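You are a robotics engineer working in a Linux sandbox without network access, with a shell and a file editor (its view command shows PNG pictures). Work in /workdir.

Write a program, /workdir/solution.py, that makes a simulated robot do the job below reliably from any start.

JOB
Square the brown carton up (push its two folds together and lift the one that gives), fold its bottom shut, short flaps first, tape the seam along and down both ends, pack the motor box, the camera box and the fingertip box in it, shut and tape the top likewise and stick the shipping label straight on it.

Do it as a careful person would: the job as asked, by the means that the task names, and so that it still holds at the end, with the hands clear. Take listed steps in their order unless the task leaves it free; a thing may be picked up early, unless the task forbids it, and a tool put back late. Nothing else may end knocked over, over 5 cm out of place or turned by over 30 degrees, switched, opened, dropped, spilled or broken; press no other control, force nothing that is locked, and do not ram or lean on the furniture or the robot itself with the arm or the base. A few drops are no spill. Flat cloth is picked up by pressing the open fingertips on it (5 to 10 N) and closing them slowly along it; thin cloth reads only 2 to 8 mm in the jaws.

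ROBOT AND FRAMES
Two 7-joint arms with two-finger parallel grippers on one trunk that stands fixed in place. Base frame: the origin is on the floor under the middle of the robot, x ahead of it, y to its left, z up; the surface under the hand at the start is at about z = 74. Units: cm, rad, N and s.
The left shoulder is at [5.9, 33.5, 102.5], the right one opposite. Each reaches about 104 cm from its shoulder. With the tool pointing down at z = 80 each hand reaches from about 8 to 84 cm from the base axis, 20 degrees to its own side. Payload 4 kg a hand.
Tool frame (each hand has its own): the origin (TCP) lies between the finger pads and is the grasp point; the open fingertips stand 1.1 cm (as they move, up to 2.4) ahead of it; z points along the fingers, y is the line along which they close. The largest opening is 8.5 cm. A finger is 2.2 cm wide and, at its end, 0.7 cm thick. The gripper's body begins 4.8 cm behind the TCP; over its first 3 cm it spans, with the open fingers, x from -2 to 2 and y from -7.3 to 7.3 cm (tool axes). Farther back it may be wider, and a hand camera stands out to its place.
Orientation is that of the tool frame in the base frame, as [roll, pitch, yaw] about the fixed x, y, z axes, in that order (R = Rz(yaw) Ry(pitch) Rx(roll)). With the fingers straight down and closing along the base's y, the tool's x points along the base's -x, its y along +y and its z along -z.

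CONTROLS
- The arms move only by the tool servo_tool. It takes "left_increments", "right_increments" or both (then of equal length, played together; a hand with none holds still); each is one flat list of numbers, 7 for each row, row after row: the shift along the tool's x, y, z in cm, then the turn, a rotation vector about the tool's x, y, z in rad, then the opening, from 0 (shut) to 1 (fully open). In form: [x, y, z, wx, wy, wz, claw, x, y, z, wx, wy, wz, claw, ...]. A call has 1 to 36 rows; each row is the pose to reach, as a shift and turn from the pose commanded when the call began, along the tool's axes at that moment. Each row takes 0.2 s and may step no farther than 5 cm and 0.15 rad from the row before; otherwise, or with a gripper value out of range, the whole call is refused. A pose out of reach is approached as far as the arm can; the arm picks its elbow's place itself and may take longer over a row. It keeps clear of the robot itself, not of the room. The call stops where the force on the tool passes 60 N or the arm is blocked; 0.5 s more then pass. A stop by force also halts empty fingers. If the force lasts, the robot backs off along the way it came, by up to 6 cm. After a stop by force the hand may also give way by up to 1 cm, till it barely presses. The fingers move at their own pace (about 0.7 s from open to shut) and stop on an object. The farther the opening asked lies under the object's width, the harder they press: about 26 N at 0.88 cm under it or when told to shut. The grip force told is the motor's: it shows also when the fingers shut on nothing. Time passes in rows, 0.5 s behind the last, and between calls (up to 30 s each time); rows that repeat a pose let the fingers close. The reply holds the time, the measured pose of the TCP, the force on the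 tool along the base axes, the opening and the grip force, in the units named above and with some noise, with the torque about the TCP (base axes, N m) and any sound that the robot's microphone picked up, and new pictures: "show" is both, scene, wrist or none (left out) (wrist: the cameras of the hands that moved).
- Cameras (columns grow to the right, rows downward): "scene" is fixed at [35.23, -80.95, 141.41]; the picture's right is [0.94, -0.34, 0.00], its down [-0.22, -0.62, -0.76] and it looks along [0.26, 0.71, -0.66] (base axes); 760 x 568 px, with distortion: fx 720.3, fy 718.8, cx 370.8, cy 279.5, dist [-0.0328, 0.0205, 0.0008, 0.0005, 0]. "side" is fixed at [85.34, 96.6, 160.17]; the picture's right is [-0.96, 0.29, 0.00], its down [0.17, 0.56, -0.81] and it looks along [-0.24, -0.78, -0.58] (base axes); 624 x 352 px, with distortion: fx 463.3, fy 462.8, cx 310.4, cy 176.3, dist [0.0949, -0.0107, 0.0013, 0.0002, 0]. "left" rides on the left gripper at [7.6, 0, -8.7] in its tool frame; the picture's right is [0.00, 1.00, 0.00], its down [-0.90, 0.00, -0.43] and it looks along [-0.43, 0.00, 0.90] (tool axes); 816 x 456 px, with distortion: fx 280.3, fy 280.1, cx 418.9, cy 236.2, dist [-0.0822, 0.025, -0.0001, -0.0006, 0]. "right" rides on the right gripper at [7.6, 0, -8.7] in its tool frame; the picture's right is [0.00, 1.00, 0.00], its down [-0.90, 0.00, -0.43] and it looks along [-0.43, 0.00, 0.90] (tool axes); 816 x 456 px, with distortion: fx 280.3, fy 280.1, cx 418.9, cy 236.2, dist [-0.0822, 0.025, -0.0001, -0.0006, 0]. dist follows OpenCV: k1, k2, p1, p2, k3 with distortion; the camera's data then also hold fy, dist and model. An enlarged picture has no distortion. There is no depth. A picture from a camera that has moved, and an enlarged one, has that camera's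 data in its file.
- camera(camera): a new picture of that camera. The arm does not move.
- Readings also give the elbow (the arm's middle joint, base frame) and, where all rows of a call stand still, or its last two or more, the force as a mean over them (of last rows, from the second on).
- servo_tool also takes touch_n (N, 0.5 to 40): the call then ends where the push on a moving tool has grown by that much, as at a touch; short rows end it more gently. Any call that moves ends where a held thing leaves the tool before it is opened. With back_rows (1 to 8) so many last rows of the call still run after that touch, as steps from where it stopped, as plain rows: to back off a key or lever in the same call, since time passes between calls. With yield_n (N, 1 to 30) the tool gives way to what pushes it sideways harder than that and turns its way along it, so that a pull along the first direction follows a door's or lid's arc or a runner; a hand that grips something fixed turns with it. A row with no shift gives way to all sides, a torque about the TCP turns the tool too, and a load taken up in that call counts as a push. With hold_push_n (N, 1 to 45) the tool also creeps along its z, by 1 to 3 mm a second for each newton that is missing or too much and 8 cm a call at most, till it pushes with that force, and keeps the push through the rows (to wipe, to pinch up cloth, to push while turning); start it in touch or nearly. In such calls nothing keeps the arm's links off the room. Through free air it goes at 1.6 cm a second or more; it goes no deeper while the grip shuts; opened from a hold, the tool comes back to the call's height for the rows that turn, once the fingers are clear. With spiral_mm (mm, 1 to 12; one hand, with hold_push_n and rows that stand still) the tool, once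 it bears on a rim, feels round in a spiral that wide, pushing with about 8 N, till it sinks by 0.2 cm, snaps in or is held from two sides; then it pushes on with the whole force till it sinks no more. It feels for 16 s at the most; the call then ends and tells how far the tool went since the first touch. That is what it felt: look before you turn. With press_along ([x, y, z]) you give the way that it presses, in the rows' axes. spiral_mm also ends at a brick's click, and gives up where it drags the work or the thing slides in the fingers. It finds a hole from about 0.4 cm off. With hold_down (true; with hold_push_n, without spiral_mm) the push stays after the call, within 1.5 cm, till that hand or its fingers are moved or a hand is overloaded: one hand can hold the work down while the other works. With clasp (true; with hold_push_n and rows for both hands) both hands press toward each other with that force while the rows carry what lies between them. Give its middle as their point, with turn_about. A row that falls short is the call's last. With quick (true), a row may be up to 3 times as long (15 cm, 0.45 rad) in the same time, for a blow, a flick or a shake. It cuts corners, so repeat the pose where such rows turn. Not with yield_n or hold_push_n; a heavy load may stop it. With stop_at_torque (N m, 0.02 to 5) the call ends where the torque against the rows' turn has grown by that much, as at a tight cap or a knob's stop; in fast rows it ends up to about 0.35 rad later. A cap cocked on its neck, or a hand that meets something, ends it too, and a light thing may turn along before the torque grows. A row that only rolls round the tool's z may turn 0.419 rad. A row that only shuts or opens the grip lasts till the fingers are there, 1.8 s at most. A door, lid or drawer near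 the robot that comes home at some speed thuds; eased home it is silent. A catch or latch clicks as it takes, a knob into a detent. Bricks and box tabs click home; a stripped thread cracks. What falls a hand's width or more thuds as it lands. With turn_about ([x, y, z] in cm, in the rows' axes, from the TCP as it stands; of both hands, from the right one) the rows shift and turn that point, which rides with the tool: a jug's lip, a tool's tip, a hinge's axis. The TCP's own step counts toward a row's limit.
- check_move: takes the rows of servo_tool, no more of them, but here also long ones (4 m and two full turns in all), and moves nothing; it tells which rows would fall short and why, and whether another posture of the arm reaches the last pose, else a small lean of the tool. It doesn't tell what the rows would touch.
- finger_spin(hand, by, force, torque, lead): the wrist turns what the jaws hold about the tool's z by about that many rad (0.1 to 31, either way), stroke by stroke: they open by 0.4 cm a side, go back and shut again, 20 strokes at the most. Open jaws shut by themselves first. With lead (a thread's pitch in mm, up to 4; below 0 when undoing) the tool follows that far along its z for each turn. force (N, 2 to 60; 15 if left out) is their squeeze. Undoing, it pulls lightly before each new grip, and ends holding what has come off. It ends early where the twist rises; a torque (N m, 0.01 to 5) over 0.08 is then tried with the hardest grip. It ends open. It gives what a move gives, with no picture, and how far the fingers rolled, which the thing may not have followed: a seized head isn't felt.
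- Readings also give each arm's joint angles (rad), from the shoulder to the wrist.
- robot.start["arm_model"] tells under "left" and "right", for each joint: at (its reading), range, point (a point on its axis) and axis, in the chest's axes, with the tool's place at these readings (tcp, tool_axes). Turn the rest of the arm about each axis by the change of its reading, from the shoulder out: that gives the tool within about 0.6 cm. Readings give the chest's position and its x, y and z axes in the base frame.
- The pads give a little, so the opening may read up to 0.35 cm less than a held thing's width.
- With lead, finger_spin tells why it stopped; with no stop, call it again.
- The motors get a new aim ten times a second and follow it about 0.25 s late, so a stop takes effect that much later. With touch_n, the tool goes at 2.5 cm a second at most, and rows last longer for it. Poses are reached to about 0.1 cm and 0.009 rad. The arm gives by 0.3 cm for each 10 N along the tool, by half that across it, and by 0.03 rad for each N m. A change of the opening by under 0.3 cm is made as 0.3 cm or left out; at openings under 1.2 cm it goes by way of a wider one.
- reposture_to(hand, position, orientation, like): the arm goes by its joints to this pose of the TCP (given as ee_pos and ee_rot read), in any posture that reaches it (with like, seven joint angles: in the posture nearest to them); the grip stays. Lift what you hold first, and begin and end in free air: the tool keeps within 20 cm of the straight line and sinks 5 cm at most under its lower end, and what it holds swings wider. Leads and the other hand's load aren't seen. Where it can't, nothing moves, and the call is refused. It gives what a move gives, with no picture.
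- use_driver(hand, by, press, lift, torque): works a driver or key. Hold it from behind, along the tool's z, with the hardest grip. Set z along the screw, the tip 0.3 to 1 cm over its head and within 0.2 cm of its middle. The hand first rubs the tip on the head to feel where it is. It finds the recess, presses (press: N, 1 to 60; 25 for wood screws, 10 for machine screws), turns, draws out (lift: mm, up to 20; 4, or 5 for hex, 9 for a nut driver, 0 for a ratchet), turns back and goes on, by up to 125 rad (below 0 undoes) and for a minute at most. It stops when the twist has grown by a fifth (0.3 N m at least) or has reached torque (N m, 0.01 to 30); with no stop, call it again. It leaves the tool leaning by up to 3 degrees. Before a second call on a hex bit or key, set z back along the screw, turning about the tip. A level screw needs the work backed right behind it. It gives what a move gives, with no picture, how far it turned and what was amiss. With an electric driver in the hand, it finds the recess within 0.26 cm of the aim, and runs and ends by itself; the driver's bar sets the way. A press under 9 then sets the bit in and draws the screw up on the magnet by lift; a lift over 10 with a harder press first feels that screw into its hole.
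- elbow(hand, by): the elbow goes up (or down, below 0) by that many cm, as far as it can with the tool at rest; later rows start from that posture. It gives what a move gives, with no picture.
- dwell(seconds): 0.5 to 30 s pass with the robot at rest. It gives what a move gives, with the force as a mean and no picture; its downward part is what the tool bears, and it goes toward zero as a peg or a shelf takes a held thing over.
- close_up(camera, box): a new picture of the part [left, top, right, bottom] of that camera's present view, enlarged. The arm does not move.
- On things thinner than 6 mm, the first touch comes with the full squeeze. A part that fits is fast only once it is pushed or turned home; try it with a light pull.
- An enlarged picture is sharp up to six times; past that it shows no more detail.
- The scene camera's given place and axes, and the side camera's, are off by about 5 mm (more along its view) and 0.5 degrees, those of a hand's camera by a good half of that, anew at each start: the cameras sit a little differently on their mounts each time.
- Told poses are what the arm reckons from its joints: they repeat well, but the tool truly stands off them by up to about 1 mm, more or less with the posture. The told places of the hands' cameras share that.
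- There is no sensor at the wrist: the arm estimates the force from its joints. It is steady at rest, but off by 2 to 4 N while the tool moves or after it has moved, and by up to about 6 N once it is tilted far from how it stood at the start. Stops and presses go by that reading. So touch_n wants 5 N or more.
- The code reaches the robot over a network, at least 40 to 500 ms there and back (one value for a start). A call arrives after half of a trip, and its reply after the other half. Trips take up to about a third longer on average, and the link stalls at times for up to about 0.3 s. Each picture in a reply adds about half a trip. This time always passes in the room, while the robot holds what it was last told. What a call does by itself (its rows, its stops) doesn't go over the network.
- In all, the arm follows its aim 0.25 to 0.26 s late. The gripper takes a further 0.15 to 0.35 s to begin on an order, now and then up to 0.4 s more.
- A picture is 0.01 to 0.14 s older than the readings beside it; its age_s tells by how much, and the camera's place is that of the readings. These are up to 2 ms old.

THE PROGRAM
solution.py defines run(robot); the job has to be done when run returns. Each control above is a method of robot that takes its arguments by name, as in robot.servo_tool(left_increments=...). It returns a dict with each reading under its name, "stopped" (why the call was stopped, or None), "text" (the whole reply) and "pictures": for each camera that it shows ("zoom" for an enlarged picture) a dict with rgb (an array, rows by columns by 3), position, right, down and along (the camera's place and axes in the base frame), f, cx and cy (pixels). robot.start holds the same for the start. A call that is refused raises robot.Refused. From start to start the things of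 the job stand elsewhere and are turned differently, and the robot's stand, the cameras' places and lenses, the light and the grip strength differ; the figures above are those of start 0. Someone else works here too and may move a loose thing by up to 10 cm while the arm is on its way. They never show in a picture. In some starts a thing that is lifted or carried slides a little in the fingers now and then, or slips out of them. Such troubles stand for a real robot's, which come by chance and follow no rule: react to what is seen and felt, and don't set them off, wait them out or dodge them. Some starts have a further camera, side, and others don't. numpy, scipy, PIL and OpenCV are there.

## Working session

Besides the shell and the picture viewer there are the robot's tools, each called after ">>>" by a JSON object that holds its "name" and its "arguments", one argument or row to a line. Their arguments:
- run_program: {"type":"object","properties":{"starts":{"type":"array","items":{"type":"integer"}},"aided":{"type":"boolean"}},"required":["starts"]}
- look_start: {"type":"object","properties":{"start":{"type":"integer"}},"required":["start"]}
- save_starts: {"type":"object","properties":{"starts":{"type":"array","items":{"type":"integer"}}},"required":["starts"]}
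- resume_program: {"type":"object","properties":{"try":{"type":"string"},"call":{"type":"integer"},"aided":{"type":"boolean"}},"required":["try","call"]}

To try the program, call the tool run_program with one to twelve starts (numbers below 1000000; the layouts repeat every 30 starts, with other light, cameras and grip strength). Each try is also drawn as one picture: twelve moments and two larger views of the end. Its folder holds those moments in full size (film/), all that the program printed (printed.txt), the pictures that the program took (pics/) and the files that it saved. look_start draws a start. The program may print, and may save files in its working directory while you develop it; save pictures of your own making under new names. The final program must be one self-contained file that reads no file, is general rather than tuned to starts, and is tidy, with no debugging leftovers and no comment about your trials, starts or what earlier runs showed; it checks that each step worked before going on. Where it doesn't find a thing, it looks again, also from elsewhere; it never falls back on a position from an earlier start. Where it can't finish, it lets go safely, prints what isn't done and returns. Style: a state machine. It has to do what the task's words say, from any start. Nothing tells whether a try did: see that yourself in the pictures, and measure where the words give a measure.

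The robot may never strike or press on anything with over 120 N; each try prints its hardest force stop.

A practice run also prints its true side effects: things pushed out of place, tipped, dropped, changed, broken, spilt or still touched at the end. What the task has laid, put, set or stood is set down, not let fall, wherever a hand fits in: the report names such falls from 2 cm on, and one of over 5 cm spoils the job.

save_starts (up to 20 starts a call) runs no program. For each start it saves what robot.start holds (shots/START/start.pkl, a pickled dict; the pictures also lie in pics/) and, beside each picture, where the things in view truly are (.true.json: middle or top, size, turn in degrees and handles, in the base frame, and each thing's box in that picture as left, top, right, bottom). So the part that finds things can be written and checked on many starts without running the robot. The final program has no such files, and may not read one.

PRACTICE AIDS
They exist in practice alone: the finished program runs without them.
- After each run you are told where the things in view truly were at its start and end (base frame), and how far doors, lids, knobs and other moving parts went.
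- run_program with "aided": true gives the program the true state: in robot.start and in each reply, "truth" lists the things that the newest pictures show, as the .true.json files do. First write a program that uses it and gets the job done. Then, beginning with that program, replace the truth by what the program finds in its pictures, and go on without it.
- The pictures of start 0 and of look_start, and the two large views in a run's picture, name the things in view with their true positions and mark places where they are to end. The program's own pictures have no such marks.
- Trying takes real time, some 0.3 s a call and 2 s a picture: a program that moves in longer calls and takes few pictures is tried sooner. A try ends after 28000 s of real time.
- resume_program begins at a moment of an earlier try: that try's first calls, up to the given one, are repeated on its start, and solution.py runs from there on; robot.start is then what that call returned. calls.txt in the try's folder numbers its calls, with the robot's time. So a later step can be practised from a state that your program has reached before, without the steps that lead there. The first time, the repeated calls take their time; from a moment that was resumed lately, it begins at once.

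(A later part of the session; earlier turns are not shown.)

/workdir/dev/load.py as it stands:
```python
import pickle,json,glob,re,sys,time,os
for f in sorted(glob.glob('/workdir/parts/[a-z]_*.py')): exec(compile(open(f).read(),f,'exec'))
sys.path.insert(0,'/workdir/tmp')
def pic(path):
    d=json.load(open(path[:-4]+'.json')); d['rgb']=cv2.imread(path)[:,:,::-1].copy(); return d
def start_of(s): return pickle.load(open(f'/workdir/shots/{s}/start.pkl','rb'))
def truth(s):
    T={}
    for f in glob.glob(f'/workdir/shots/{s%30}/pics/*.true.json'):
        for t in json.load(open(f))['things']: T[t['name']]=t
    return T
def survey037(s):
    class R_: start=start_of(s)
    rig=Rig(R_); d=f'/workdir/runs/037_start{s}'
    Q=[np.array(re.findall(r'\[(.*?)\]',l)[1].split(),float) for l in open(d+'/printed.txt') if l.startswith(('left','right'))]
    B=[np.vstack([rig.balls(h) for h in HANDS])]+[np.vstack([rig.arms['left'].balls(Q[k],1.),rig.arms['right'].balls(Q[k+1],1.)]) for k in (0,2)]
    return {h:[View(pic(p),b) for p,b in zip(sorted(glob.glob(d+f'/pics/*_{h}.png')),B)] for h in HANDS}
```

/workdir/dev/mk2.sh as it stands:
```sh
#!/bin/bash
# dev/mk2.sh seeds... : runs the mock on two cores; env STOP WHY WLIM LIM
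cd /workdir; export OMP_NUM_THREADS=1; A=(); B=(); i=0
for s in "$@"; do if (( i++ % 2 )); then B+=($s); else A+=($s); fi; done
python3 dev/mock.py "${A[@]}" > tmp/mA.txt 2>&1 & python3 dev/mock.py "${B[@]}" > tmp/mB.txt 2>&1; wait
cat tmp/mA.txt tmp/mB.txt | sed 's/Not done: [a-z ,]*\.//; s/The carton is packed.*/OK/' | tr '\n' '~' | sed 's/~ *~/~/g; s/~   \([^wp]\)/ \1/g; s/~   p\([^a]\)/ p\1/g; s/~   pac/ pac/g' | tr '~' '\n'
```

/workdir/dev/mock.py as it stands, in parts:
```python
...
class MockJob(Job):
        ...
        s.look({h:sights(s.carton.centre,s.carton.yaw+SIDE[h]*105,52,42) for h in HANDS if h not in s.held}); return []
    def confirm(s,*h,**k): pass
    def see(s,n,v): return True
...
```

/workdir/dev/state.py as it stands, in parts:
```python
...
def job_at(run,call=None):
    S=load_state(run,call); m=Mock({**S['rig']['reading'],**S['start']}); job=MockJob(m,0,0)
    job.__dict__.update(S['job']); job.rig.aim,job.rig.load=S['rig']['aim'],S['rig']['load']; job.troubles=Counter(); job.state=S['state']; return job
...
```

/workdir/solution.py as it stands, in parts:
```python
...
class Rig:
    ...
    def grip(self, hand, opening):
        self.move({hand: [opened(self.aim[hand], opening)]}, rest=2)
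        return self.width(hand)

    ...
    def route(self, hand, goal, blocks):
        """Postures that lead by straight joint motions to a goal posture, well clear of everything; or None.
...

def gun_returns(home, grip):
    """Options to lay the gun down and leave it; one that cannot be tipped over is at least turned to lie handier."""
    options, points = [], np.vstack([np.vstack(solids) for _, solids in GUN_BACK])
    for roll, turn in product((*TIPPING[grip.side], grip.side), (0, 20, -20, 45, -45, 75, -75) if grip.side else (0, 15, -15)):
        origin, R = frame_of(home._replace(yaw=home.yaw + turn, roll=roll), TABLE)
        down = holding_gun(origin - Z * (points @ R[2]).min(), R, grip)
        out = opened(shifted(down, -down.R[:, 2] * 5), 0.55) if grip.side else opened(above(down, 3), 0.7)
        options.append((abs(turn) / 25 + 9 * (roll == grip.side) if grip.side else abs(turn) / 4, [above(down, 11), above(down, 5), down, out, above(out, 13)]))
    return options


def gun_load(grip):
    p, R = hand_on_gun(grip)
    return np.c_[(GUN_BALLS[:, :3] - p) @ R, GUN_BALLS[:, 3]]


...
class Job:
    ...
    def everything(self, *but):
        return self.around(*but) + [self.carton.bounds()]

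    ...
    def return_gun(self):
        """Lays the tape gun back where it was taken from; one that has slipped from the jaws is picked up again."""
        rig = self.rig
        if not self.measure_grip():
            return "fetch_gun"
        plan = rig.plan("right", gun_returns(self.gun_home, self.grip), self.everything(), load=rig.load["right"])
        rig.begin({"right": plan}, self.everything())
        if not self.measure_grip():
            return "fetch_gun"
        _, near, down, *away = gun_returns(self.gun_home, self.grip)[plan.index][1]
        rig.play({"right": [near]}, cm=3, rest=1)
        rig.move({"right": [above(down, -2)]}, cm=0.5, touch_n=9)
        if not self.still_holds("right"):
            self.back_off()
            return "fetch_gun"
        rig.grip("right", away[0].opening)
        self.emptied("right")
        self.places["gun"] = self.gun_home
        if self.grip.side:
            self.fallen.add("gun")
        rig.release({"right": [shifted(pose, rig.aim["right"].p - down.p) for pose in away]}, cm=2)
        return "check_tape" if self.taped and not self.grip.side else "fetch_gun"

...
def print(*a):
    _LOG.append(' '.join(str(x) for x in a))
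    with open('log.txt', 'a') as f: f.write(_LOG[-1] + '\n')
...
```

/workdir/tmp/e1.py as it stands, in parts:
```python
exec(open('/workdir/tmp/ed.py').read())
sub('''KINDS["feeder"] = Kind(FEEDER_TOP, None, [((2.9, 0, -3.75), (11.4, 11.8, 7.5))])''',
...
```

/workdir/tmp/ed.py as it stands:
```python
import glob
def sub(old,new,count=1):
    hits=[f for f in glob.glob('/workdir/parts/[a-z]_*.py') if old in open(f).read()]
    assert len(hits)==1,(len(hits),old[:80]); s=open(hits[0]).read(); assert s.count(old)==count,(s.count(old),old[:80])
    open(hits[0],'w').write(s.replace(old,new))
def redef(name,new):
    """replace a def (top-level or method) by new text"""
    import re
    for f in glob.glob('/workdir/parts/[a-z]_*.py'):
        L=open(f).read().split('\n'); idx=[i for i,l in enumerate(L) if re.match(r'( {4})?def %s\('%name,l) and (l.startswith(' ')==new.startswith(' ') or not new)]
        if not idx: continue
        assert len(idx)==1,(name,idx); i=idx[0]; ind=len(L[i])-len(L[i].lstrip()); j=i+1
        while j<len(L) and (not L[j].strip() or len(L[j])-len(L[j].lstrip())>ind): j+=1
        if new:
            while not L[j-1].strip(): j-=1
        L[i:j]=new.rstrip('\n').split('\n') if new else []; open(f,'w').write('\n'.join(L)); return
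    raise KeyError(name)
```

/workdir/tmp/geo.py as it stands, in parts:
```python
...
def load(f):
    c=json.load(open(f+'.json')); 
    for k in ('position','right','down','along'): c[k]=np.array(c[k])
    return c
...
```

```bash
cd /workdir; python - <<'E'
exec(open('/workdir/tmp/ed.py').read())
sub('''def gun_returns(home, grip):
''','''def as_laid_down(grip):
    """A gun that hangs far down from the jaws swings back in them as its roller meets the bench."""
    return grip._replace(lean=min(grip.lean, 76))


def gun_returns(home, grip):
''')
sub('''        plan = rig.plan("right", gun_returns(self.gun_home, self.grip), self.everything(), load=rig.load["right"])
''','''        grip = as_laid_down(self.grip)
        plan = rig.plan("right", gun_returns(self.gun_home, grip), self.everything(), load=gun_load(grip))
''')
sub('''gun_returns(self.gun_home, self.grip)[plan.index][1]''','''gun_returns(self.gun_home, as_laid_down(self.grip))[plan.index][1]''')
E
cat > tmp/l5.py <<'E'
exec(open('/workdir/dev/state.py').read())
job=job_at('056_start119',470)
for lean in (76,88,100):
    g=job.grip._replace(lean=lean,along=-8.3); job.rig.load['right']=gun_load(g); a=as_laid_down(g)
    p=job.rig.plan('right',gun_returns(job.gun_home,a),job.everything(),load=gun_load(a))
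    print(lean,p.cost,p.index,job.rig.route('right',p.postures[0],job.everything()) is not None)
E
python tmp/l5.py; LIM=6 dev/mk2.sh 3 12 2>&1 | tail -4 | cut -c1-200; cat parts/[a-z]_*.py > solution.py; python -m pyflakes solution.py 2>&1 | head; python -c "import ast;ast.parse(open('solution.py').read())"; grep -nE "open\(|harness|start [0-9]" solution.py; cp -r parts parts_059
```

```text
76 2.8632222387574116 0 True
88 2.8632222387574116 0 True
100 2.8632222387574116 0 True
^^^^^^^^^^^^^^^^^
  File "/workdir/parts/f_job.py", line 171, in make_sure  match = Match(views, partial(shape_at, name), self.carton.blocks() if name in BOXES else [])
  File "/workdir/parts/c_vision.py", line 198, in __init__  self.masks, self.weights = [view.unhidden(hiding) for view in views], {}                              ^^^^^^^^^^^^^
AttributeError: 'NoneType' object has no attribute 'unhidden'
python3.13: No module named pyflakes
```

```bash
cd /workdir; grep -n "def " dev/mock.py | head -40; sed -i 's/^    def confirm(/    def make_sure(s,*a): pass\n    def confirm(/' dev/mock.py; LIM=6 dev/mk2.sh 3 2>&1 | tail -2 | cut -c1-200; cat parts/[a-z]_*.py > solution.py; tail -3 solution.py
```

```text
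7:    def __init__(s,start):
10:    def fk(s,h):
12:    def reply(s):
17:    def servo_tool(s,left_increments=None,right_increments=None,**k):
28:    def dwell(s,seconds): s.t+=seconds; return s.reply()
29:    def reposture_to(s,hand,position,orientation,like):
34:def layout(s):
45:    def __init__(s,robot,seed,verbose):
47:    def jaw(s,h):
50:    def survey(s):
58:    def snap(s,*a,**k): return None
59:    def watch(s,*g,**k):
61:    def confirm(s,*h,**k): pass
62:    def see(s,n,v): return True
63:    def measure_grip(s): return True
64:    def bear(s,*a): return 0
65:    def lies_inside(s,n,v): s.packed[n]=s.places.pop(n); s.finished('pack the '+n); return True
66:    def pick(s,h,n,*a):
68:    def fetch_gun(s):
70:    def take_label(s):
75:def instrument(job):
77:    def tr(hand,plan,blocks):
84:    def station(roll,*w):
88:def cost_of(*p):
91:def rate_why(rig,hand,options,blocks,load=NO_LOAD,beside=None,tried=24):
108:def pair_why(plans):
== 3 OK @90(46,-24,13)[19, 18, 99, 14] @0(50,-26,7)[5] @-90(52,-22,18)[33, 31, 32, 26, 99, 32, 32, 99] sim 884 s, 333 calls, cpu 78

def run(robot):
    Job(robot).run()
```

>>> {"name": "run_program", "arguments": {
  "starts": [212,215,216,217,218,219,220,222,223,224,225,226]
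}}

```text
start 212: the program ran to its end; ended at 1213 s after 476 calls; force stops 0; side effects: none; picture: runs/059_start212/film.png
truly, at the start (base frame, cm): brown carton middle [56.8, -9.1, 74.2], turned -109.0 degrees; motor box middle [50.8, 25.7, 76.0], turned 130.0 degrees; brown carton inside top [52.5, -7.7, 83.4], turned -109.0 degrees; camera box middle [39.9, 20.6, 75.7], turned 4.0 degrees; fingertip box middle [61.8, 22.4, 75.5], turned 180.0 degrees; shipping label middle [64.0, 13.0, 81.5], turned -90.0 degrees; brown carton back wall middle [51.0, -26.4, 75.2], turned to 178.0 degrees (shut 90.0, open 0.0); masking tape middle [63.5, 32.0, 75.2], turned -90.0 degrees; brown carton back bottom flap middle [41.8, -23.3, 75.2], turned to 0.0 degrees (shut 90.0, open 0.0); brown carton right wall middle [50.3, -28.2, 74.5], turned to 2.0 degrees (shut 90.0, open 0.0); brown carton left wall middle [57.4, -7.3, 74.9], turned to 2.0 degrees (shut 90.0, open 0.0); brown carton right bottom flap middle [41.5, -25.2, 74.5], turned to -0.0 degrees (shut 90.0, open 0.0); brown carton back top flap middle [60.1, -29.5, 75.2], turned to 0.0 degrees (shut 90.0, open 0.0); brown carton front bottom flap middle [47.6, -6.1, 74.2], turned to 0.0 degrees (shut 90.0, open 0.0); brown carton left bottom flap middle [48.6, -4.4, 74.9], turned to 0.0 degrees (shut 90.0, open 0.0); brown carton right top flap middle [59.2, -31.2, 74.5], turned to -0.0 degrees (shut 90.0, open 0.0)
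truly, at the end (base frame, cm): brown carton middle [57.6, -15.5, 79.2], turned -75.0 degrees; motor box middle [51.5, -13.7, 76.7], turned 16.0 degrees; brown carton inside top [48.7, -17.9, 74.8], turned -75.0 degrees; camera box middle [44.0, -15.8, 76.5], turned 15.0 degrees; fingertip box middle [47.7, -21.7, 76.2], turned -165.0 degrees; shipping label middle [52.0, -17.3, 84.5], turned -164.0 degrees; brown carton right top flap middle [50.3, -24.5, 83.9], turned to 89.9 degrees (shut 90.0, open 0.0); brown carton right wall middle [51.6, -28.9, 79.2], turned to 88.6 degrees (shut 90.0, open 0.0); brown carton back top flap middle [44.3, -19.5, 84.3], turned to 90.1 degrees (shut 90.0, open 0.0); red tape gun middle [55.9, -54.7, 76.9], turned 9.0 degrees; brown carton back wall middle [39.8, -20.7, 79.2], turned to 91.4 degrees (shut 90.0, open 0.0); brown carton front top flap middle [53.2, -16.7, 84.3], turned to 90.1 degrees (shut 90.0, open 0.0); brown carton right bottom flap middle [50.3, -24.5, 74.5], turned to 89.7 degrees (shut 90.0, open 0.0); brown carton left top flap middle [47.1, -11.7, 83.9], turned to 89.9 degrees (shut 90.0, open 0.0); masking tape middle [63.5, 32.0, 75.2], turned -90.0 degrees
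truly, parts that move: brown carton back wall turns from 90 (shut) to 0 (open) degrees: 178 at the start, 45 to 178 on the way, 91.4 at the end; brown carton back bottom flap turns from 90 (shut) to 0 (open) degrees: 0 at the start, 0 to 90.4 on the way, 90 at the end; brown carton right wall turns from 90 (shut) to 0 (open) degrees: 2 at the start, 2 to 135 on the way, 88.6 at the end; brown carton left wall turns from 90 (shut) to 0 (open) degrees: 2 at the start, 2 to 135 on the way, 88.6 at the end; brown carton right bottom flap turns from 90 (shut) to 0 (open) degrees: -0 at the start, -0 to 159.1 on the way, 89.7 at the end; brown carton back top flap turns from 90 (shut) to 0 (open) degrees: 0 at the start, -0.4 to 90.4 on the way, 90.1 at the end; brown carton front bottom flap turns from 90 (shut) to 0 (open) degrees: 0 at the start, -0.1 to 90.4 on the way, 90 at the end; brown carton left bottom flap turns from 90 (shut) to 0 (open) degrees: 0 at the start, 0 to 160.9 on the way, 89.7 at the end
The carton is packed, taped and labelled.

start 215: the program ran to its end; ended at 1147 s after 477 calls; force stops 0; side effects: none; picture: runs/059_start215/film.png
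truly, at the start (base frame, cm): brown carton middle [41.4, -24.5, 74.2], turned -79.0 degrees; motor box middle [36.3, 6.5, 76.0], turned 38.0 degrees; brown carton inside top [37.0, -25.4, 83.4], turned -79.0 degrees; camera box middle [44.9, 17.2, 75.7], turned 98.0 degrees; fingertip box middle [38.1, -4.6, 75.5], turned -24.0 degrees; shipping label middle [49.1, 0.3, 81.5], turned -85.0 degrees; red tape gun middle [50.9, -64.6, 76.9], turned 10.0 degrees; brown carton right top flap middle [54.4, -42.4, 74.5], turned to -0.0 degrees (shut 90.0, open 0.0); brown carton back top flap middle [54.4, -40.4, 75.2], turned to 0.0 degrees (shut 90.0, open 0.0); brown carton right wall middle [45.3, -44.2, 74.5], turned to 2.0 degrees (shut 90.0, open 0.0); brown carton back wall middle [45.0, -42.3, 75.2], turned to 178.0 degrees (shut 90.0, open 0.0); label feeder middle [51.7, 0.6, 77.7], turned -85.0 degrees; brown carton right bottom flap middle [36.2, -46.0, 74.5], turned to -0.0 degrees (shut 90.0, open 0.0); brown carton back bottom flap middle [35.5, -44.2, 75.2], turned to 0.0 degrees (shut 90.0, open 0.0); pen pot middle [52.5, -82.0, 78.9], turned -90.0 degrees; masking tape middle [58.5, 22.0, 75.2], turned -90.0 degrees
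truly, at the end (base frame, cm): brown carton middle [55.6, -25.9, 79.2], turned -75.0 degrees; motor box middle [49.6, -24.0, 76.7], turned 15.0 degrees; brown carton inside top [46.7, -28.3, 74.8], turned -75.0 degrees; camera box middle [41.9, -25.9, 76.5], turned 15.0 degrees; fingertip box middle [45.6, -31.9, 76.2], turned 15.0 degrees; shipping label middle [50.1, -27.4, 84.5], turned -165.0 degrees; brown carton right top flap middle [48.4, -34.8, 83.9], turned to 90.0 degrees (shut 90.0, open 0.0); brown carton back top flap middle [42.2, -29.7, 84.3], turned to 90.1 degrees (shut 90.0, open 0.0); brown carton right wall middle [49.6, -39.2, 79.2], turned to 89.2 degrees (shut 90.0, open 0.0); brown carton front top flap middle [51.2, -27.1, 84.3], turned to 90.2 degrees (shut 90.0, open 0.0); brown carton back wall middle [37.8, -30.9, 79.2], turned to 90.8 degrees (shut 90.0, open 0.0); brown carton left top flap middle [45.0, -22.1, 83.9], turned to 90.0 degrees (shut 90.0, open 0.0); brown carton right bottom flap middle [48.4, -34.8, 74.5], turned to 89.7 degrees (shut 90.0, open 0.0); brown carton back bottom flap middle [42.2, -29.7, 74.2], turned to 90.0 degrees (shut 90.0, open 0.0); red tape gun middle [50.9, -65.0, 76.9], turned 10.0 degrees; brown carton front bottom flap middle [51.2, -27.1, 74.2], turned to 90.0 degrees (shut 90.0, open 0.0)
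truly, parts that move: brown carton right top flap turns from 90 (shut) to 0 (open) degrees: -0 at the start, -0 to 113.6 on the way, 90 at the end; brown carton back top flap turns from 90 (shut) to 0 (open) degrees: 0 at the start, -0.1 to 90.3 on the way, 90.1 at the end; brown carton right wall turns from 90 (shut) to 0 (open) degrees: 2 at the start, 2 to 135 on the way, 89.2 at the end; brown carton back wall turns from 90 (shut) to 0 (open) degrees: 178 at the start, 45 to 178 on the way, 90.8 at the end; brown carton right bottom flap turns from 90 (shut) to 0 (open) degrees: -0 at the start, -0 to 157 on the way, 89.7 at the end; brown carton back bottom flap turns from 90 (shut) to 0 (open) degrees: 0 at the start, 0 to 90.5 on the way, 90 at the end; brown carton front bottom flap turns from 90 (shut) to 0 (open) degrees: 0 at the start, 0 to 90.5 on the way, 90 at the end; brown carton left bottom flap turns from 90 (shut) to 0 (open) degrees: 0 at the start, 0 to 163.1 on the way, 89.7 at the end
The carton is packed, taped and labelled.

start 216: the program ran to its end; ended at 955 s after 453 calls; force stops 0; side effects: none; picture: runs/059_start216/film.png
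truly, at the start (base frame, cm): brown carton middle [52.1, -26.3, 74.2], turned -96.0 degrees; motor box middle [39.3, -1.8, 76.0], turned -77.0 degrees; brown carton inside top [47.6, -25.9, 83.4], turned -96.0 degrees; camera box middle [49.5, 2.5, 75.7], turned 138.0 degrees; fingertip box middle [52.8, -8.2, 75.5], turned -162.0 degrees; shipping label middle [65.5, -2.0, 81.5], turned -56.0 degrees; brown carton back wall middle [50.3, -44.4, 75.2], turned to 178.0 degrees (shut 90.0, open 0.0); brown carton back bottom flap middle [40.6, -43.4, 75.2], turned to 0.0 degrees (shut 90.0, open 0.0); brown carton right wall middle [50.1, -46.3, 74.5], turned to 2.0 degrees (shut 90.0, open 0.0); brown carton back top flap middle [59.9, -45.4, 75.2], turned to 0.0 degrees (shut 90.0, open 0.0); brown carton right bottom flap middle [40.8, -45.4, 74.5], turned to -0.0 degrees (shut 90.0, open 0.0); brown carton right top flap middle [59.3, -47.2, 74.5], turned to -0.0 degrees (shut 90.0, open 0.0); brown carton left wall middle [52.2, -24.4, 74.9], turned to 2.0 degrees (shut 90.0, open 0.0); brown carton front bottom flap middle [42.4, -25.3, 74.2], turned to 0.0 degrees (shut 90.0, open 0.0); brown carton left bottom flap middle [43.0, -23.5, 74.9], turned to 0.0 degrees (shut 90.0, open 0.0); brown carton front top flap middle [61.7, -27.3, 74.2], turned to 0.0 degrees (shut 90.0, open 0.0)
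truly, at the end (base frame, cm): brown carton middle [55.8, -26.4, 79.2], turned -79.0 degrees; motor box middle [50.0, -24.2, 76.7], turned -169.0 degrees; brown carton inside top [46.7, -28.1, 74.8], turned -79.0 degrees; camera box middle [41.9, -26.0, 76.5], turned -169.0 degrees; fingertip box middle [49.4, -31.1, 76.2], turned -169.0 degrees; shipping label middle [50.3, -27.6, 84.5], turned -169.0 degrees; brown carton right top flap middle [47.8, -34.9, 83.9], turned to 90.0 degrees (shut 90.0, open 0.0); brown carton back top flap middle [42.2, -29.5, 84.3], turned to 90.1 degrees (shut 90.0, open 0.0); brown carton right wall middle [48.8, -39.4, 79.2], turned to 88.2 degrees (shut 90.0, open 0.0); brown carton front top flap middle [51.3, -27.2, 84.3], turned to 90.2 degrees (shut 90.0, open 0.0); brown carton back wall middle [37.7, -30.4, 79.2], turned to 91.8 degrees (shut 90.0, open 0.0); brown carton left top flap middle [45.6, -21.9, 83.9], turned to 90.0 degrees (shut 90.0, open 0.0); brown carton right bottom flap middle [47.8, -34.9, 74.5], turned to 89.7 degrees (shut 90.0, open 0.0); brown carton back bottom flap middle [42.2, -29.5, 74.2], turned to 90.0 degrees (shut 90.0, open 0.0); brown carton front bottom flap middle [51.3, -27.2, 74.2], turned to 90.0 degrees (shut 90.0, open 0.0); brown carton left wall middle [44.6, -17.4, 79.2], turned to 88.2 degrees (shut 90.0, open 0.0)
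truly, parts that move: brown carton back wall turns from 90 (shut) to 0 (open) degrees: 178 at the start, 45 to 178 on the way, 91.8 at the end; brown carton back bottom flap turns from 90 (shut) to 0 (open) degrees: 0 at the start, -1.5 to 90.4 on the way, 90 at the end; brown carton right wall turns from 90 (shut) to 0 (open) degrees: 2 at the start, 2 to 135 on the way, 88.2 at the end; brown carton back top flap turns from 90 (shut) to 0 (open) degrees: 0 at the start, 0 to 90.3 on the way, 90.1 at the end; brown carton right bottom flap turns from 90 (shut) to 0 (open) degrees: -0 at the start, -0 to 158.5 on the way, 89.7 at the end; brown carton right top flap turns from 90 (shut) to 0 (open) degrees: -0 at the start, -0 to 114.5 on the way, 90 at the end; brown carton left wall turns from 90 (shut) to 0 (open) degrees: 2 at the start, 2 to 135 on the way, 88.2 at the end; brown carton front bottom flap turns from 90 (shut) to 0 (open) degrees: 0 at the start, -1.1 to 90.4 on the way, 90 at the end
The carton is packed, taped and labelled.

start 217: the program ran to its end; ended at 1071 s after 491 calls; force stops 0; side effects: none; picture: runs/059_start217/film.png
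truly, at the start (base frame, cm): brown carton middle [62.0, -17.2, 74.2], turned -109.0 degrees; motor box middle [51.1, 2.2, 76.0], turned -108.0 degrees; brown carton inside top [57.8, -15.7, 83.4], turned -109.0 degrees; camera box middle [54.7, 18.5, 75.7], turned 121.0 degrees; fingertip box middle [62.1, 2.8, 75.5], turned 98.0 degrees; shipping label middle [70.5, 7.3, 81.5], turned -83.0 degrees; brown carton back bottom flap middle [46.8, -31.2, 75.2], turned to 0.0 degrees (shut 90.0, open 0.0); brown carton right bottom flap middle [46.6, -33.1, 74.5], turned to -0.0 degrees (shut 90.0, open 0.0); brown carton back wall middle [56.0, -34.4, 75.2], turned to 178.0 degrees (shut 90.0, open 0.0); brown carton right wall middle [55.3, -36.2, 74.5], turned to 2.0 degrees (shut 90.0, open 0.0); brown carton front bottom flap middle [52.8, -14.0, 74.2], turned to 0.0 degrees (shut 90.0, open 0.0); brown carton left bottom flap middle [53.8, -12.3, 74.9], turned to 0.0 degrees (shut 90.0, open 0.0); brown carton left wall middle [62.6, -15.4, 74.9], turned to 2.0 degrees (shut 90.0, open 0.0); brown carton back top flap middle [65.1, -37.6, 75.2], turned to 0.0 degrees (shut 90.0, open 0.0); brown carton right top flap middle [64.1, -39.2, 74.5], turned to -0.0 degrees (shut 90.0, open 0.0); label feeder middle [73.1, 7.6, 77.7], turned -83.0 degrees
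truly, at the end (base frame, cm): brown carton middle [61.7, -19.7, 79.2], turned -76.0 degrees; motor box middle [55.4, -17.9, 76.7], turned 14.0 degrees; brown carton inside top [52.6, -21.9, 74.8], turned -76.0 degrees; camera box middle [47.6, -19.8, 76.5], turned -166.0 degrees; fingertip box middle [51.5, -25.7, 76.2], turned 14.0 degrees; shipping label middle [56.2, -21.1, 84.5], turned -166.0 degrees; brown carton right top flap middle [54.1, -28.6, 83.9], turned to 89.9 degrees (shut 90.0, open 0.0); brown carton back top flap middle [48.3, -23.6, 84.3], turned to 90.1 degrees (shut 90.0, open 0.0); brown carton right wall middle [55.4, -33.1, 79.2], turned to 88.1 degrees (shut 90.0, open 0.0); brown carton back wall middle [43.8, -24.7, 79.2], turned to 91.9 degrees (shut 90.0, open 0.0); brown carton front top flap middle [57.2, -20.8, 84.3], turned to 90.2 degrees (shut 90.0, open 0.0); brown carton left top flap middle [51.3, -15.8, 83.9], turned to 89.9 degrees (shut 90.0, open 0.0); red tape gun middle [60.7, -59.7, 76.9], turned 10.0 degrees; brown carton back bottom flap middle [48.3, -23.6, 74.2], turned to 90.0 degrees (shut 90.0, open 0.0)
truly, parts that move: brown carton back bottom flap turns from 90 (shut) to 0 (open) degrees: 0 at the start, 0 to 90.3 on the way, 90 at the end; brown carton right bottom flap turns from 90 (shut) to 0 (open) degrees: -0 at the start, -0 to 166.2 on the way, 89.7 at the end; brown carton back wall turns from 90 (shut) to 0 (open) degrees: 178 at the start, 45 to 178 on the way, 91.9 at the end; brown carton right wall turns from 90 (shut) to 0 (open) degrees: 2 at the start, 2 to 135 on the way, 88.1 at the end; brown carton front bottom flap turns from 90 (shut) to 0 (open) degrees: 0 at the start, 0 to 90.3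 on the way, 90 at the end; brown carton left bottom flap turns from 90 (shut) to 0 (open) degrees: 0 at the start, 0 to 153.2 on the way, 89.7 at the end; brown carton left wall turns from 90 (shut) to 0 (open) degrees: 2 at the start, 2 to 135 on the way, 88.1 at the end; brown carton back top flap turns from 90 (shut) to 0 (open) degrees: 0 at the start, -0.3 to 90.3 on the way, 90.1 at the end
square: it found no way there; nothing moved
The carton is packed, taped and labelled.

start 218: the program ran to its end; ended at 1238 s after 544 calls; force stops 0; side effects: pk label is still touched; picture: runs/059_start218/film.png
truly, at the start (base frame, cm): brown carton middle [60.7, -20.5, 74.2], turned -94.0 degrees; motor box middle [42.6, -2.2, 76.0], turned -47.0 degrees; brown carton inside top [56.2, -20.2, 83.4], turned -94.0 degrees; camera box middle [44.3, 13.9, 75.7], turned -29.0 degrees; fingertip box middle [52.8, -1.9, 75.5], turned -92.0 degrees; shipping label middle [64.1, -0.6, 81.5], turned -95.0 degrees; masking tape middle [63.5, 22.0, 75.2], turned -90.0 degrees; label feeder middle [66.7, -0.9, 77.7], turned -95.0 degrees; brown carton back bottom flap middle [49.6, -37.9, 75.2], turned to 0.0 degrees (shut 90.0, open 0.0); brown carton right bottom flap middle [49.9, -39.9, 74.5], turned to -0.0 degrees (shut 90.0, open 0.0); brown carton front bottom flap middle [51.0, -19.8, 74.2], turned to 0.0 degrees (shut 90.0, open 0.0); brown carton left bottom flap middle [51.6, -17.9, 74.9], turned to 0.0 degrees (shut 90.0, open 0.0); brown carton back wall middle [59.3, -38.7, 75.2], turned to 178.0 degrees (shut 90.0, open 0.0); brown carton right wall middle [59.1, -40.6, 74.5], turned to 2.0 degrees (shut 90.0, open 0.0);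 brown carton left wall middle [60.8, -18.6, 74.9], turned to 2.0 degrees (shut 90.0, open 0.0); brown carton back top flap middle [68.9, -39.4, 75.2], turned to 0.0 degrees (shut 90.0, open 0.0)
truly, at the end (base frame, cm): brown carton middle [57.6, -23.6, 79.2], turned -75.0 degrees; motor box middle [51.6, -21.8, 76.7], turned 15.0 degrees; brown carton inside top [48.6, -26.0, 74.8], turned -75.0 degrees; camera box middle [43.6, -23.9, 76.5], turned 14.0 degrees; fingertip box middle [47.6, -29.7, 76.2], turned -165.0 degrees; shipping label middle [42.4, 46.0, 105.1], turned 90.0 degrees; brown carton right top flap middle [50.2, -32.6, 83.9], turned to 90.0 degrees (shut 90.0, open 0.0); brown carton back top flap middle [44.2, -27.6, 84.3], turned to 90.2 degrees (shut 90.0, open 0.0); brown carton back wall middle [39.7, -28.8, 79.2], turned to 91.5 degrees (shut 90.0, open 0.0); brown carton right wall middle [51.5, -37.0, 79.2], turned to 88.5 degrees (shut 90.0, open 0.0); brown carton front top flap middle [53.1, -24.8, 84.3], turned to 90.1 degrees (shut 90.0, open 0.0); brown carton left top flap middle [47.1, -19.8, 83.9], turned to 90.0 degrees (shut 90.0, open 0.0); brown carton right bottom flap middle [50.2, -32.6, 74.5], turned to 89.8 degrees (shut 90.0, open 0.0); brown carton back bottom flap middle [44.2, -27.6, 74.2], turned to 90.0 degrees (shut 90.0, open 0.0)
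truly, parts that move: brown carton back bottom flap turns from 90 (shut) to 0 (open) degrees: 0 at the start, 0 to 90.4 on the way, 90 at the end; brown carton right bottom flap turns from 90 (shut) to 0 (open) degrees: -0 at the start, -0 to 163.9 on the way, 89.8 at the end; brown carton front bottom flap turns from 90 (shut) to 0 (open) degrees: 0 at the start, 0 to 90.3 on the way, 90 at the end; brown carton left bottom flap turns from 90 (shut) to 0 (open) degrees: 0 at the start, 0 to 154.3 on the way, 89.8 at the end; brown carton back wall turns from 90 (shut) to 0 (open) degrees: 178 at the start, 45 to 178 on the way, 91.5 at the end; brown carton right wall turns from 90 (shut) to 0 (open) degrees: 2 at the start, 2 to 135 on the way, 88.5 at the end; brown carton left wall turns from 90 (shut) to 0 (open) degrees: 2 at the start, 2 to 135 on the way, 88.5 at the end; brown carton back top flap turns from 90 (shut) to 0 (open) degrees: 0 at the start, -0.6 to 90.3 on the way, 90.2 at the end
tape: stopped (right hand): the held thing left the tool; the commanded pose is now the measured one
The gun has slipped from the jaws.
take_label: the label is not in the jaws
take_label: the label is not seen
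take_label: there is no place to work on the carton
take_label: the label is not seen
Not done: stick the label on.

start 219: the program ran to its end; ended at 1113 s after 472 calls; force stops 0; side effects: none; picture: runs/059_start219/film.png
truly, at the start (base frame, cm): brown carton middle [57.5, -5.9, 74.2], turned -90.0 degrees; motor box middle [55.3, 27.1, 76.0], turned -87.0 degrees; brown carton inside top [53.0, -5.9, 83.4], turned -90.0 degrees; camera box middle [44.5, 23.4, 75.7], turned 170.0 degrees; fingertip box middle [46.4, 12.9, 75.5], turned -37.0 degrees; shipping label middle [69.0, 18.0, 81.5], turned -90.0 degrees; brown carton back bottom flap middle [47.8, -24.1, 75.2], turned to 0.0 degrees (shut 90.0, open 0.0); brown carton right bottom flap middle [48.2, -26.0, 74.5], turned to -0.0 degrees (shut 90.0, open 0.0); brown carton left bottom flap middle [48.2, -4.0, 74.9], turned to 0.0 degrees (shut 90.0, open 0.0); brown carton front bottom flap middle [47.8, -5.9, 74.2], turned to 0.0 degrees (shut 90.0, open 0.0); label feeder middle [71.6, 18.0, 77.7], turned -90.0 degrees; brown carton back wall middle [57.5, -24.1, 75.2], turned to 178.0 degrees (shut 90.0, open 0.0); brown carton right wall middle [57.5, -26.0, 74.5], turned to 2.0 degrees (shut 90.0, open 0.0); brown carton left wall middle [57.5, -4.0, 74.9], turned to 2.0 degrees (shut 90.0, open 0.0); masking tape middle [68.5, 37.0, 75.2], turned -90.0 degrees; brown carton back top flap middle [67.2, -24.1, 75.2], turned to 0.0 degrees (shut 90.0, open 0.0)
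truly, at the end (base frame, cm): brown carton middle [59.2, -16.0, 79.2], turned -78.0 degrees; motor box middle [53.4, -13.9, 76.7], turned -167.0 degrees; brown carton inside top [50.2, -17.9, 74.8], turned -78.0 degrees; camera box middle [45.0, -15.8, 76.5], turned 13.0 degrees; fingertip box middle [48.7, -21.8, 76.2], turned -167.0 degrees; shipping label middle [53.6, -17.4, 84.5], turned -167.0 degrees; brown carton right top flap middle [51.5, -24.6, 83.9], turned to 90.0 degrees (shut 90.0, open 0.0); brown carton right wall middle [52.5, -29.1, 79.2], turned to 88.5 degrees (shut 90.0, open 0.0); brown carton back top flap middle [45.7, -19.3, 84.3], turned to 90.2 degrees (shut 90.0, open 0.0); red tape gun middle [60.7, -49.6, 76.9], turned 10.0 degrees; brown carton back wall middle [41.2, -20.3, 79.2], turned to 91.5 degrees (shut 90.0, open 0.0); brown carton front top flap middle [54.7, -16.9, 84.3], turned to 90.2 degrees (shut 90.0, open 0.0); brown carton left top flap middle [48.9, -11.7, 83.9], turned to 90.0 degrees (shut 90.0, open 0.0); pen pot middle [62.4, -67.3, 78.9], turned -89.0 degrees
truly, parts that move: brown carton back bottom flap turns from 90 (shut) to 0 (open) degrees: 0 at the start, 0 to 90.4 on the way, 90 at the end; brown carton right bottom flap turns from 90 (shut) to 0 (open) degrees: -0 at the start, -0 to 157.7 on the way, 89.7 at the end; brown carton left bottom flap turns from 90 (shut) to 0 (open) degrees: 0 at the start, 0 to 161.1 on the way, 89.7 at the end; brown carton front bottom flap turns from 90 (shut) to 0 (open) degrees: 0 at the start, -0.1 to 90.4 on the way, 90 at the end; brown carton back wall turns from 90 (shut) to 0 (open) degrees: 178 at the start, 45 to 178 on the way, 91.5 at the end; brown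 carton right wall turns from 90 (shut) to 0 (open) degrees: 2 at the start, 2 to 135 on the way, 88.5 at the end; brown carton left wall turns from 90 (shut) to 0 (open) degrees: 2 at the start, 2 to 135 on the way, 88.5 at the end; brown carton back top flap turns from 90 (shut) to 0 (open) degrees: 0 at the start, -0.1 to 90.4 on the way, 90.2 at the end
turn: stopped in row 6 (left hand): the held thing left the tool; the commanded pose is now the measured one
The carton is packed, taped and labelled.

start 220: the program ran to its end; ended at 1149 s after 451 calls; force stops 0; side effects: none; picture: runs/059_start220/film.png
truly, at the start (base frame, cm): brown carton middle [42.5, -10.9, 74.2], turned -90.0 degrees; motor box middle [34.6, 29.6, 76.0], turned 46.0 degrees; brown carton inside top [38.0, -10.9, 83.4], turned -90.0 degrees; camera box middle [28.1, 7.8, 75.7], turned -62.0 degrees; fingertip box middle [42.6, 16.1, 75.5], turned -121.0 degrees; shipping label middle [54.0, 13.0, 81.5], turned -90.0 degrees; brown carton left wall middle [42.5, -9.0, 74.9], turned to 2.0 degrees (shut 90.0, open 0.0); brown carton left top flap middle [51.8, -9.0, 74.9], turned to 0.0 degrees (shut 90.0, open 0.0); brown carton front top flap middle [52.2, -10.9, 74.2], turned to 0.0 degrees (shut 90.0, open 0.0); brown carton left bottom flap middle [33.2, -9.0, 74.9], turned to 0.0 degrees (shut 90.0, open 0.0); brown carton front bottom flap middle [32.8, -10.9, 74.2], turned to 0.0 degrees (shut 90.0, open 0.0); label feeder middle [56.6, 13.0, 77.7], turned -90.0 degrees; brown carton back wall middle [42.5, -29.1, 75.2], turned to 178.0 degrees (shut 90.0, open 0.0); brown carton back top flap middle [52.2, -29.1, 75.2], turned to 0.0 degrees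 (shut 90.0, open 0.0); brown carton right wall middle [42.5, -31.0, 74.5], turned to 2.0 degrees (shut 90.0, open 0.0); brown carton back bottom flap middle [32.8, -29.1, 75.2], turned to 0.0 degrees (shut 90.0, open 0.0)
truly, at the end (base frame, cm): brown carton middle [57.1, -15.4, 79.2], turned -73.0 degrees; motor box middle [50.6, -13.8, 76.7], turned 17.0 degrees; brown carton inside top [48.2, -18.0, 74.8], turned -73.0 degrees; camera box middle [43.4, -16.1, 76.5], turned -163.0 degrees; fingertip box middle [47.5, -21.8, 76.2], turned -164.0 degrees; shipping label middle [51.7, -17.0, 84.5], turned -162.0 degrees; brown carton right top flap middle [50.1, -24.5, 83.9], turned to 89.9 degrees (shut 90.0, open 0.0); red tape gun middle [46.1, -54.6, 76.9], turned 10.0 degrees; brown carton right wall middle [51.5, -28.9, 79.2], turned to 88.8 degrees (shut 90.0, open 0.0); brown carton back top flap middle [43.9, -19.7, 84.3], turned to 90.1 degrees (shut 90.0, open 0.0); masking tape middle [53.5, 32.0, 75.2], turned -90.0 degrees; brown carton back wall middle [39.4, -21.1, 79.2], turned to 91.2 degrees (shut 90.0, open 0.0); brown carton front top flap middle [52.7, -16.7, 84.3], turned to 90.2 degrees (shut 90.0, open 0.0); pen pot middle [47.5, -72.0, 78.9], turned -90.0 degrees; brown carton left top flap middle [46.5, -11.9, 83.9], turned to 89.9 degrees (shut 90.0, open 0.0)
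truly, parts that move: brown carton left wall turns from 90 (shut) to 0 (open) degrees: 2 at the start, 2 to 135 on the way, 88.8 at the end; brown carton left top flap turns from 90 (shut) to 0 (open) degrees: 0 at the start, 0 to 113 on the way, 89.9 at the end; brown carton front top flap turns from 90 (shut) to 0 (open) degrees: 0 at the start, 0 to 90.3 on the way, 90.2 at the end; brown carton left bottom flap turns from 90 (shut) to 0 (open) degrees: 0 at the start, 0 to 157.6 on the way, 89.7 at the end; brown carton front bottom flap turns from 90 (shut) to 0 (open) degrees: 0 at the start, -0.1 to 90.4 on the way, 90 at the end; brown carton back wall turns from 90 (shut) to 0 (open) degrees: 178 at the start, 45 to 178 on the way, 91.2 at the end; brown carton back top flap turns from 90 (shut) to 0 (open) degrees: 0 at the start, -0.5 to 90.4 on the way, 90.1 at the end; brown carton right wall turns from 90 (shut) to 0 (open) degrees: 2 at the start, 2 to 135 on the way, 88.8 at the end
The carton is packed, taped and labelled.

start 222: the program ran to its end; ended at 1007 s after 448 calls; force stops 0; side effects: none; picture: runs/059_start222/film.png
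truly, at the start (base frame, cm): brown carton middle [51.0, -23.7, 74.2], turned -83.0 degrees; motor box middle [40.4, -1.1, 76.0], turned 7.0 degrees; brown carton inside top [46.6, -24.3, 83.4], turned -83.0 degrees; camera box middle [47.6, 9.0, 75.7], turned 12.0 degrees; fingertip box middle [54.3, -0.4, 75.5], turned 90.0 degrees; shipping label middle [67.0, 5.7, 81.5], turned -83.0 degrees; brown carton left wall middle [50.7, -21.8, 74.9], turned to 2.0 degrees (shut 90.0, open 0.0); brown carton back wall middle [53.3, -41.7, 75.2], turned to 178.0 degrees (shut 90.0, open 0.0); brown carton left bottom flap middle [41.5, -23.0, 74.9], turned to 0.0 degrees (shut 90.0, open 0.0); brown carton front bottom flap middle [41.4, -24.9, 74.2], turned to 0.0 degrees (shut 90.0, open 0.0); brown carton back bottom flap middle [43.7, -43.0, 75.2], turned to 0.0 degrees (shut 90.0, open 0.0); brown carton right wall middle [53.5, -43.7, 74.5], turned to 2.0 degrees (shut 90.0, open 0.0); brown carton left top flap middle [60.0, -20.6, 74.9], turned to 0.0 degrees (shut 90.0, open 0.0); brown carton front top flap middle [60.6, -22.5, 74.2], turned to 0.0 degrees (shut 90.0, open 0.0); brown carton right bottom flap middle [44.3, -44.8, 74.5], turned to -0.0 degrees (shut 90.0, open 0.0); brown carton back top flap middle [62.9, -40.5, 75.2], turned to 0.0 degrees (shut 90.0, open 0.0)
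truly, at the end (base frame, cm): brown carton middle [60.7, -15.6, 79.2], turned -93.0 degrees; motor box middle [55.4, -12.2, 76.7], turned -2.0 degrees; brown carton inside top [51.4, -15.2, 74.8], turned -93.0 degrees; camera box middle [47.0, -11.9, 76.5], turned -2.0 degrees; fingertip box middle [49.1, -18.7, 76.2], turned -2.0 degrees; shipping label middle [67.0, 5.7, 81.5], turned -83.0 degrees; brown carton right top flap middle [51.0, -22.2, 85.6], turned to 68.8 degrees (shut 90.0, open 0.0); brown carton back top flap middle [42.1, -15.1, 88.9], turned to -0.0 degrees (shut 90.0, open 0.0); brown carton right wall middle [50.9, -26.5, 79.2], turned to 88.9 degrees (shut 90.0, open 0.0)
truly, parts that move: brown carton left wall turns from 90 (shut) to 0 (open) degrees: 2 at the start, 2 to 135 on the way, 88.9 at the end; brown carton back wall turns from 90 (shut) to 0 (open) degrees: 178 at the start, 45 to 178 on the way, 91.1 at the end; brown carton left bottom flap turns from 90 (shut) to 0 (open) degrees: 0 at the start, 0 to 160.5 on the way, 89.7 at the end; brown carton front bottom flap turns from 90 (shut) to 0 (open) degrees: 0 at the start, -0.1 to 90.5 on the way, 90 at the end; brown carton back bottom flap turns from 90 (shut) to 0 (open) degrees: 0 at the start, 0 to 90.5 on the way, 90 at the end; brown carton right wall turns from 90 (shut) to 0 (open) degrees: 2 at the start, 2 to 135 on the way, 88.9 at the end; brown carton left top flap turns from 90 (shut) to 0 (open) degrees: 0 at the start, 0 to 114.2 on the way, 67.8 at the end; brown carton front top flap turns from 90 (shut) to 0 (open) degrees: 0 at the start, -20.6 to 1.2 on the way, -9.6 at the end
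tape: the right hand meets nothing to press on
tape: the right hand meets nothing to press on
tape: the arms have no way to tape the carton
tape: the arms have no way to tape the carton
Not done: tape the top, stick the label on.

start 223: the program ran to its end; ended at 1207 s after 535 calls; force stops 0; side effects: pk label is still touched; picture: runs/059_start223/film.png
truly, at the start (base frame, cm): brown carton middle [42.5, -15.9, 74.2], turned -90.0 degrees; motor box middle [30.8, 0.1, 76.0], turned 112.0 degrees; brown carton inside top [38.0, -15.9, 83.4], turned -90.0 degrees; camera box middle [29.5, 16.9, 75.7], turned 8.0 degrees; fingertip box middle [42.0, 16.0, 75.5], turned -117.0 degrees; shipping label middle [54.0, 8.0, 81.5], turned -90.0 degrees; label feeder middle [56.6, 8.0, 77.7], turned -90.0 degrees; brown carton back top flap middle [52.2, -34.1, 75.2], turned to 0.0 degrees (shut 90.0, open 0.0); brown carton back wall middle [42.5, -34.1, 75.2], turned to 178.0 degrees (shut 90.0, open 0.0); brown carton right top flap middle [51.8, -36.0, 74.5], turned to -0.0 degrees (shut 90.0, open 0.0); brown carton right wall middle [42.5, -36.0, 74.5], turned to 2.0 degrees (shut 90.0, open 0.0); masking tape middle [53.5, 27.0, 75.2], turned -90.0 degrees; brown carton left top flap middle [51.8, -14.0, 74.9], turned to 0.0 degrees (shut 90.0, open 0.0); brown carton left wall middle [42.5, -14.0, 74.9], turned to 2.0 degrees (shut 90.0, open 0.0); brown carton front top flap middle [52.2, -15.9, 74.2], turned to 0.0 degrees (shut 90.0, open 0.0); brown carton back bottom flap middle [32.8, -34.1, 75.2], turned to 0.0 degrees (shut 90.0, open 0.0)
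truly, at the end (base frame, cm): brown carton middle [57.2, -17.2, 79.2], turned -74.0 degrees; motor box middle [51.2, -15.6, 76.7], turned -164.0 degrees; brown carton inside top [48.3, -19.8, 74.8], turned -74.0 degrees; camera box middle [43.7, -17.8, 76.5], turned 16.0 degrees; fingertip box middle [47.4, -23.7, 76.2], turned -165.0 degrees; shipping label middle [43.2, 46.0, 105.5], turned 0.0 degrees; brown carton right top flap middle [50.0, -26.5, 83.9], turned to 90.0 degrees (shut 90.0, open 0.0); brown carton back top flap middle [44.0, -21.7, 84.3], turned to 90.2 degrees (shut 90.0, open 0.0); brown carton right wall middle [51.4, -30.9, 79.2], turned to 87.9 degrees (shut 90.0, open 0.0); red tape gun middle [45.9, -59.8, 76.9], turned 9.0 degrees; brown carton back wall middle [39.5, -23.0, 79.2], turned to 92.1 degrees (shut 90.0, open 0.0); brown carton front top flap middle [52.8, -18.5, 84.3], turned to 90.2 degrees (shut 90.0, open 0.0); masking tape middle [53.5, 27.0, 75.2], turned -90.0 degrees; brown carton left top flap middle [46.7, -13.7, 83.9], turned to 90.0 degrees (shut 90.0, open 0.0)
truly, parts that move: brown carton back top flap turns from 90 (shut) to 0 (open) degrees: 0 at the start, -0.1 to 90.3 on the way, 90.2 at the end; brown carton back wall turns from 90 (shut) to 0 (open) degrees: 178 at the start, 45 to 178 on the way, 92.1 at the end; brown carton right top flap turns from 90 (shut) to 0 (open) degrees: -0 at the start, -0 to 113.5 on the way, 90 at the end; brown carton right wall turns from 90 (shut) to 0 (open) degrees: 2 at the start, 2 to 135 on the way, 87.9 at the end; brown carton left top flap turns from 90 (shut) to 0 (open) degrees: 0 at the start, 0 to 112.6 on the way, 90 at the end; brown carton left wall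 turns from 90 (shut) to 0 (open) degrees: 2 at the start, 2 to 135 on the way, 87.9 at the end; brown carton front top flap turns from 90 (shut) to 0 (open) degrees: 0 at the start, 0 to 90.3 on the way, 90.2 at the end; brown carton back bottom flap turns from 90 (shut) to 0 (open) degrees: 0 at the start, -0.3 to 90.3 on the way, 90 at the end
The gun has slipped from the jaws.
fetch_gun: stopped (right hand): the held thing left the tool; the commanded pose is now the measured one
tape: stopped (right hand): the held thing left the tool; the commanded pose is now the measured one
The gun has slipped from the jaws.
take_label: stopped in row 6 (left hand): the held thing left the tool; the commanded pose is now the measured one
take_label: there is no place to work on the carton
take_label: there is no place to work on the carton
take_label: there is no place to work on the carton
Not done: stick the label on.

start 224: the program ran to its end; ended at 1099 s after 464 calls; force stops 0; side effects: none; picture: runs/059_start224/film.png
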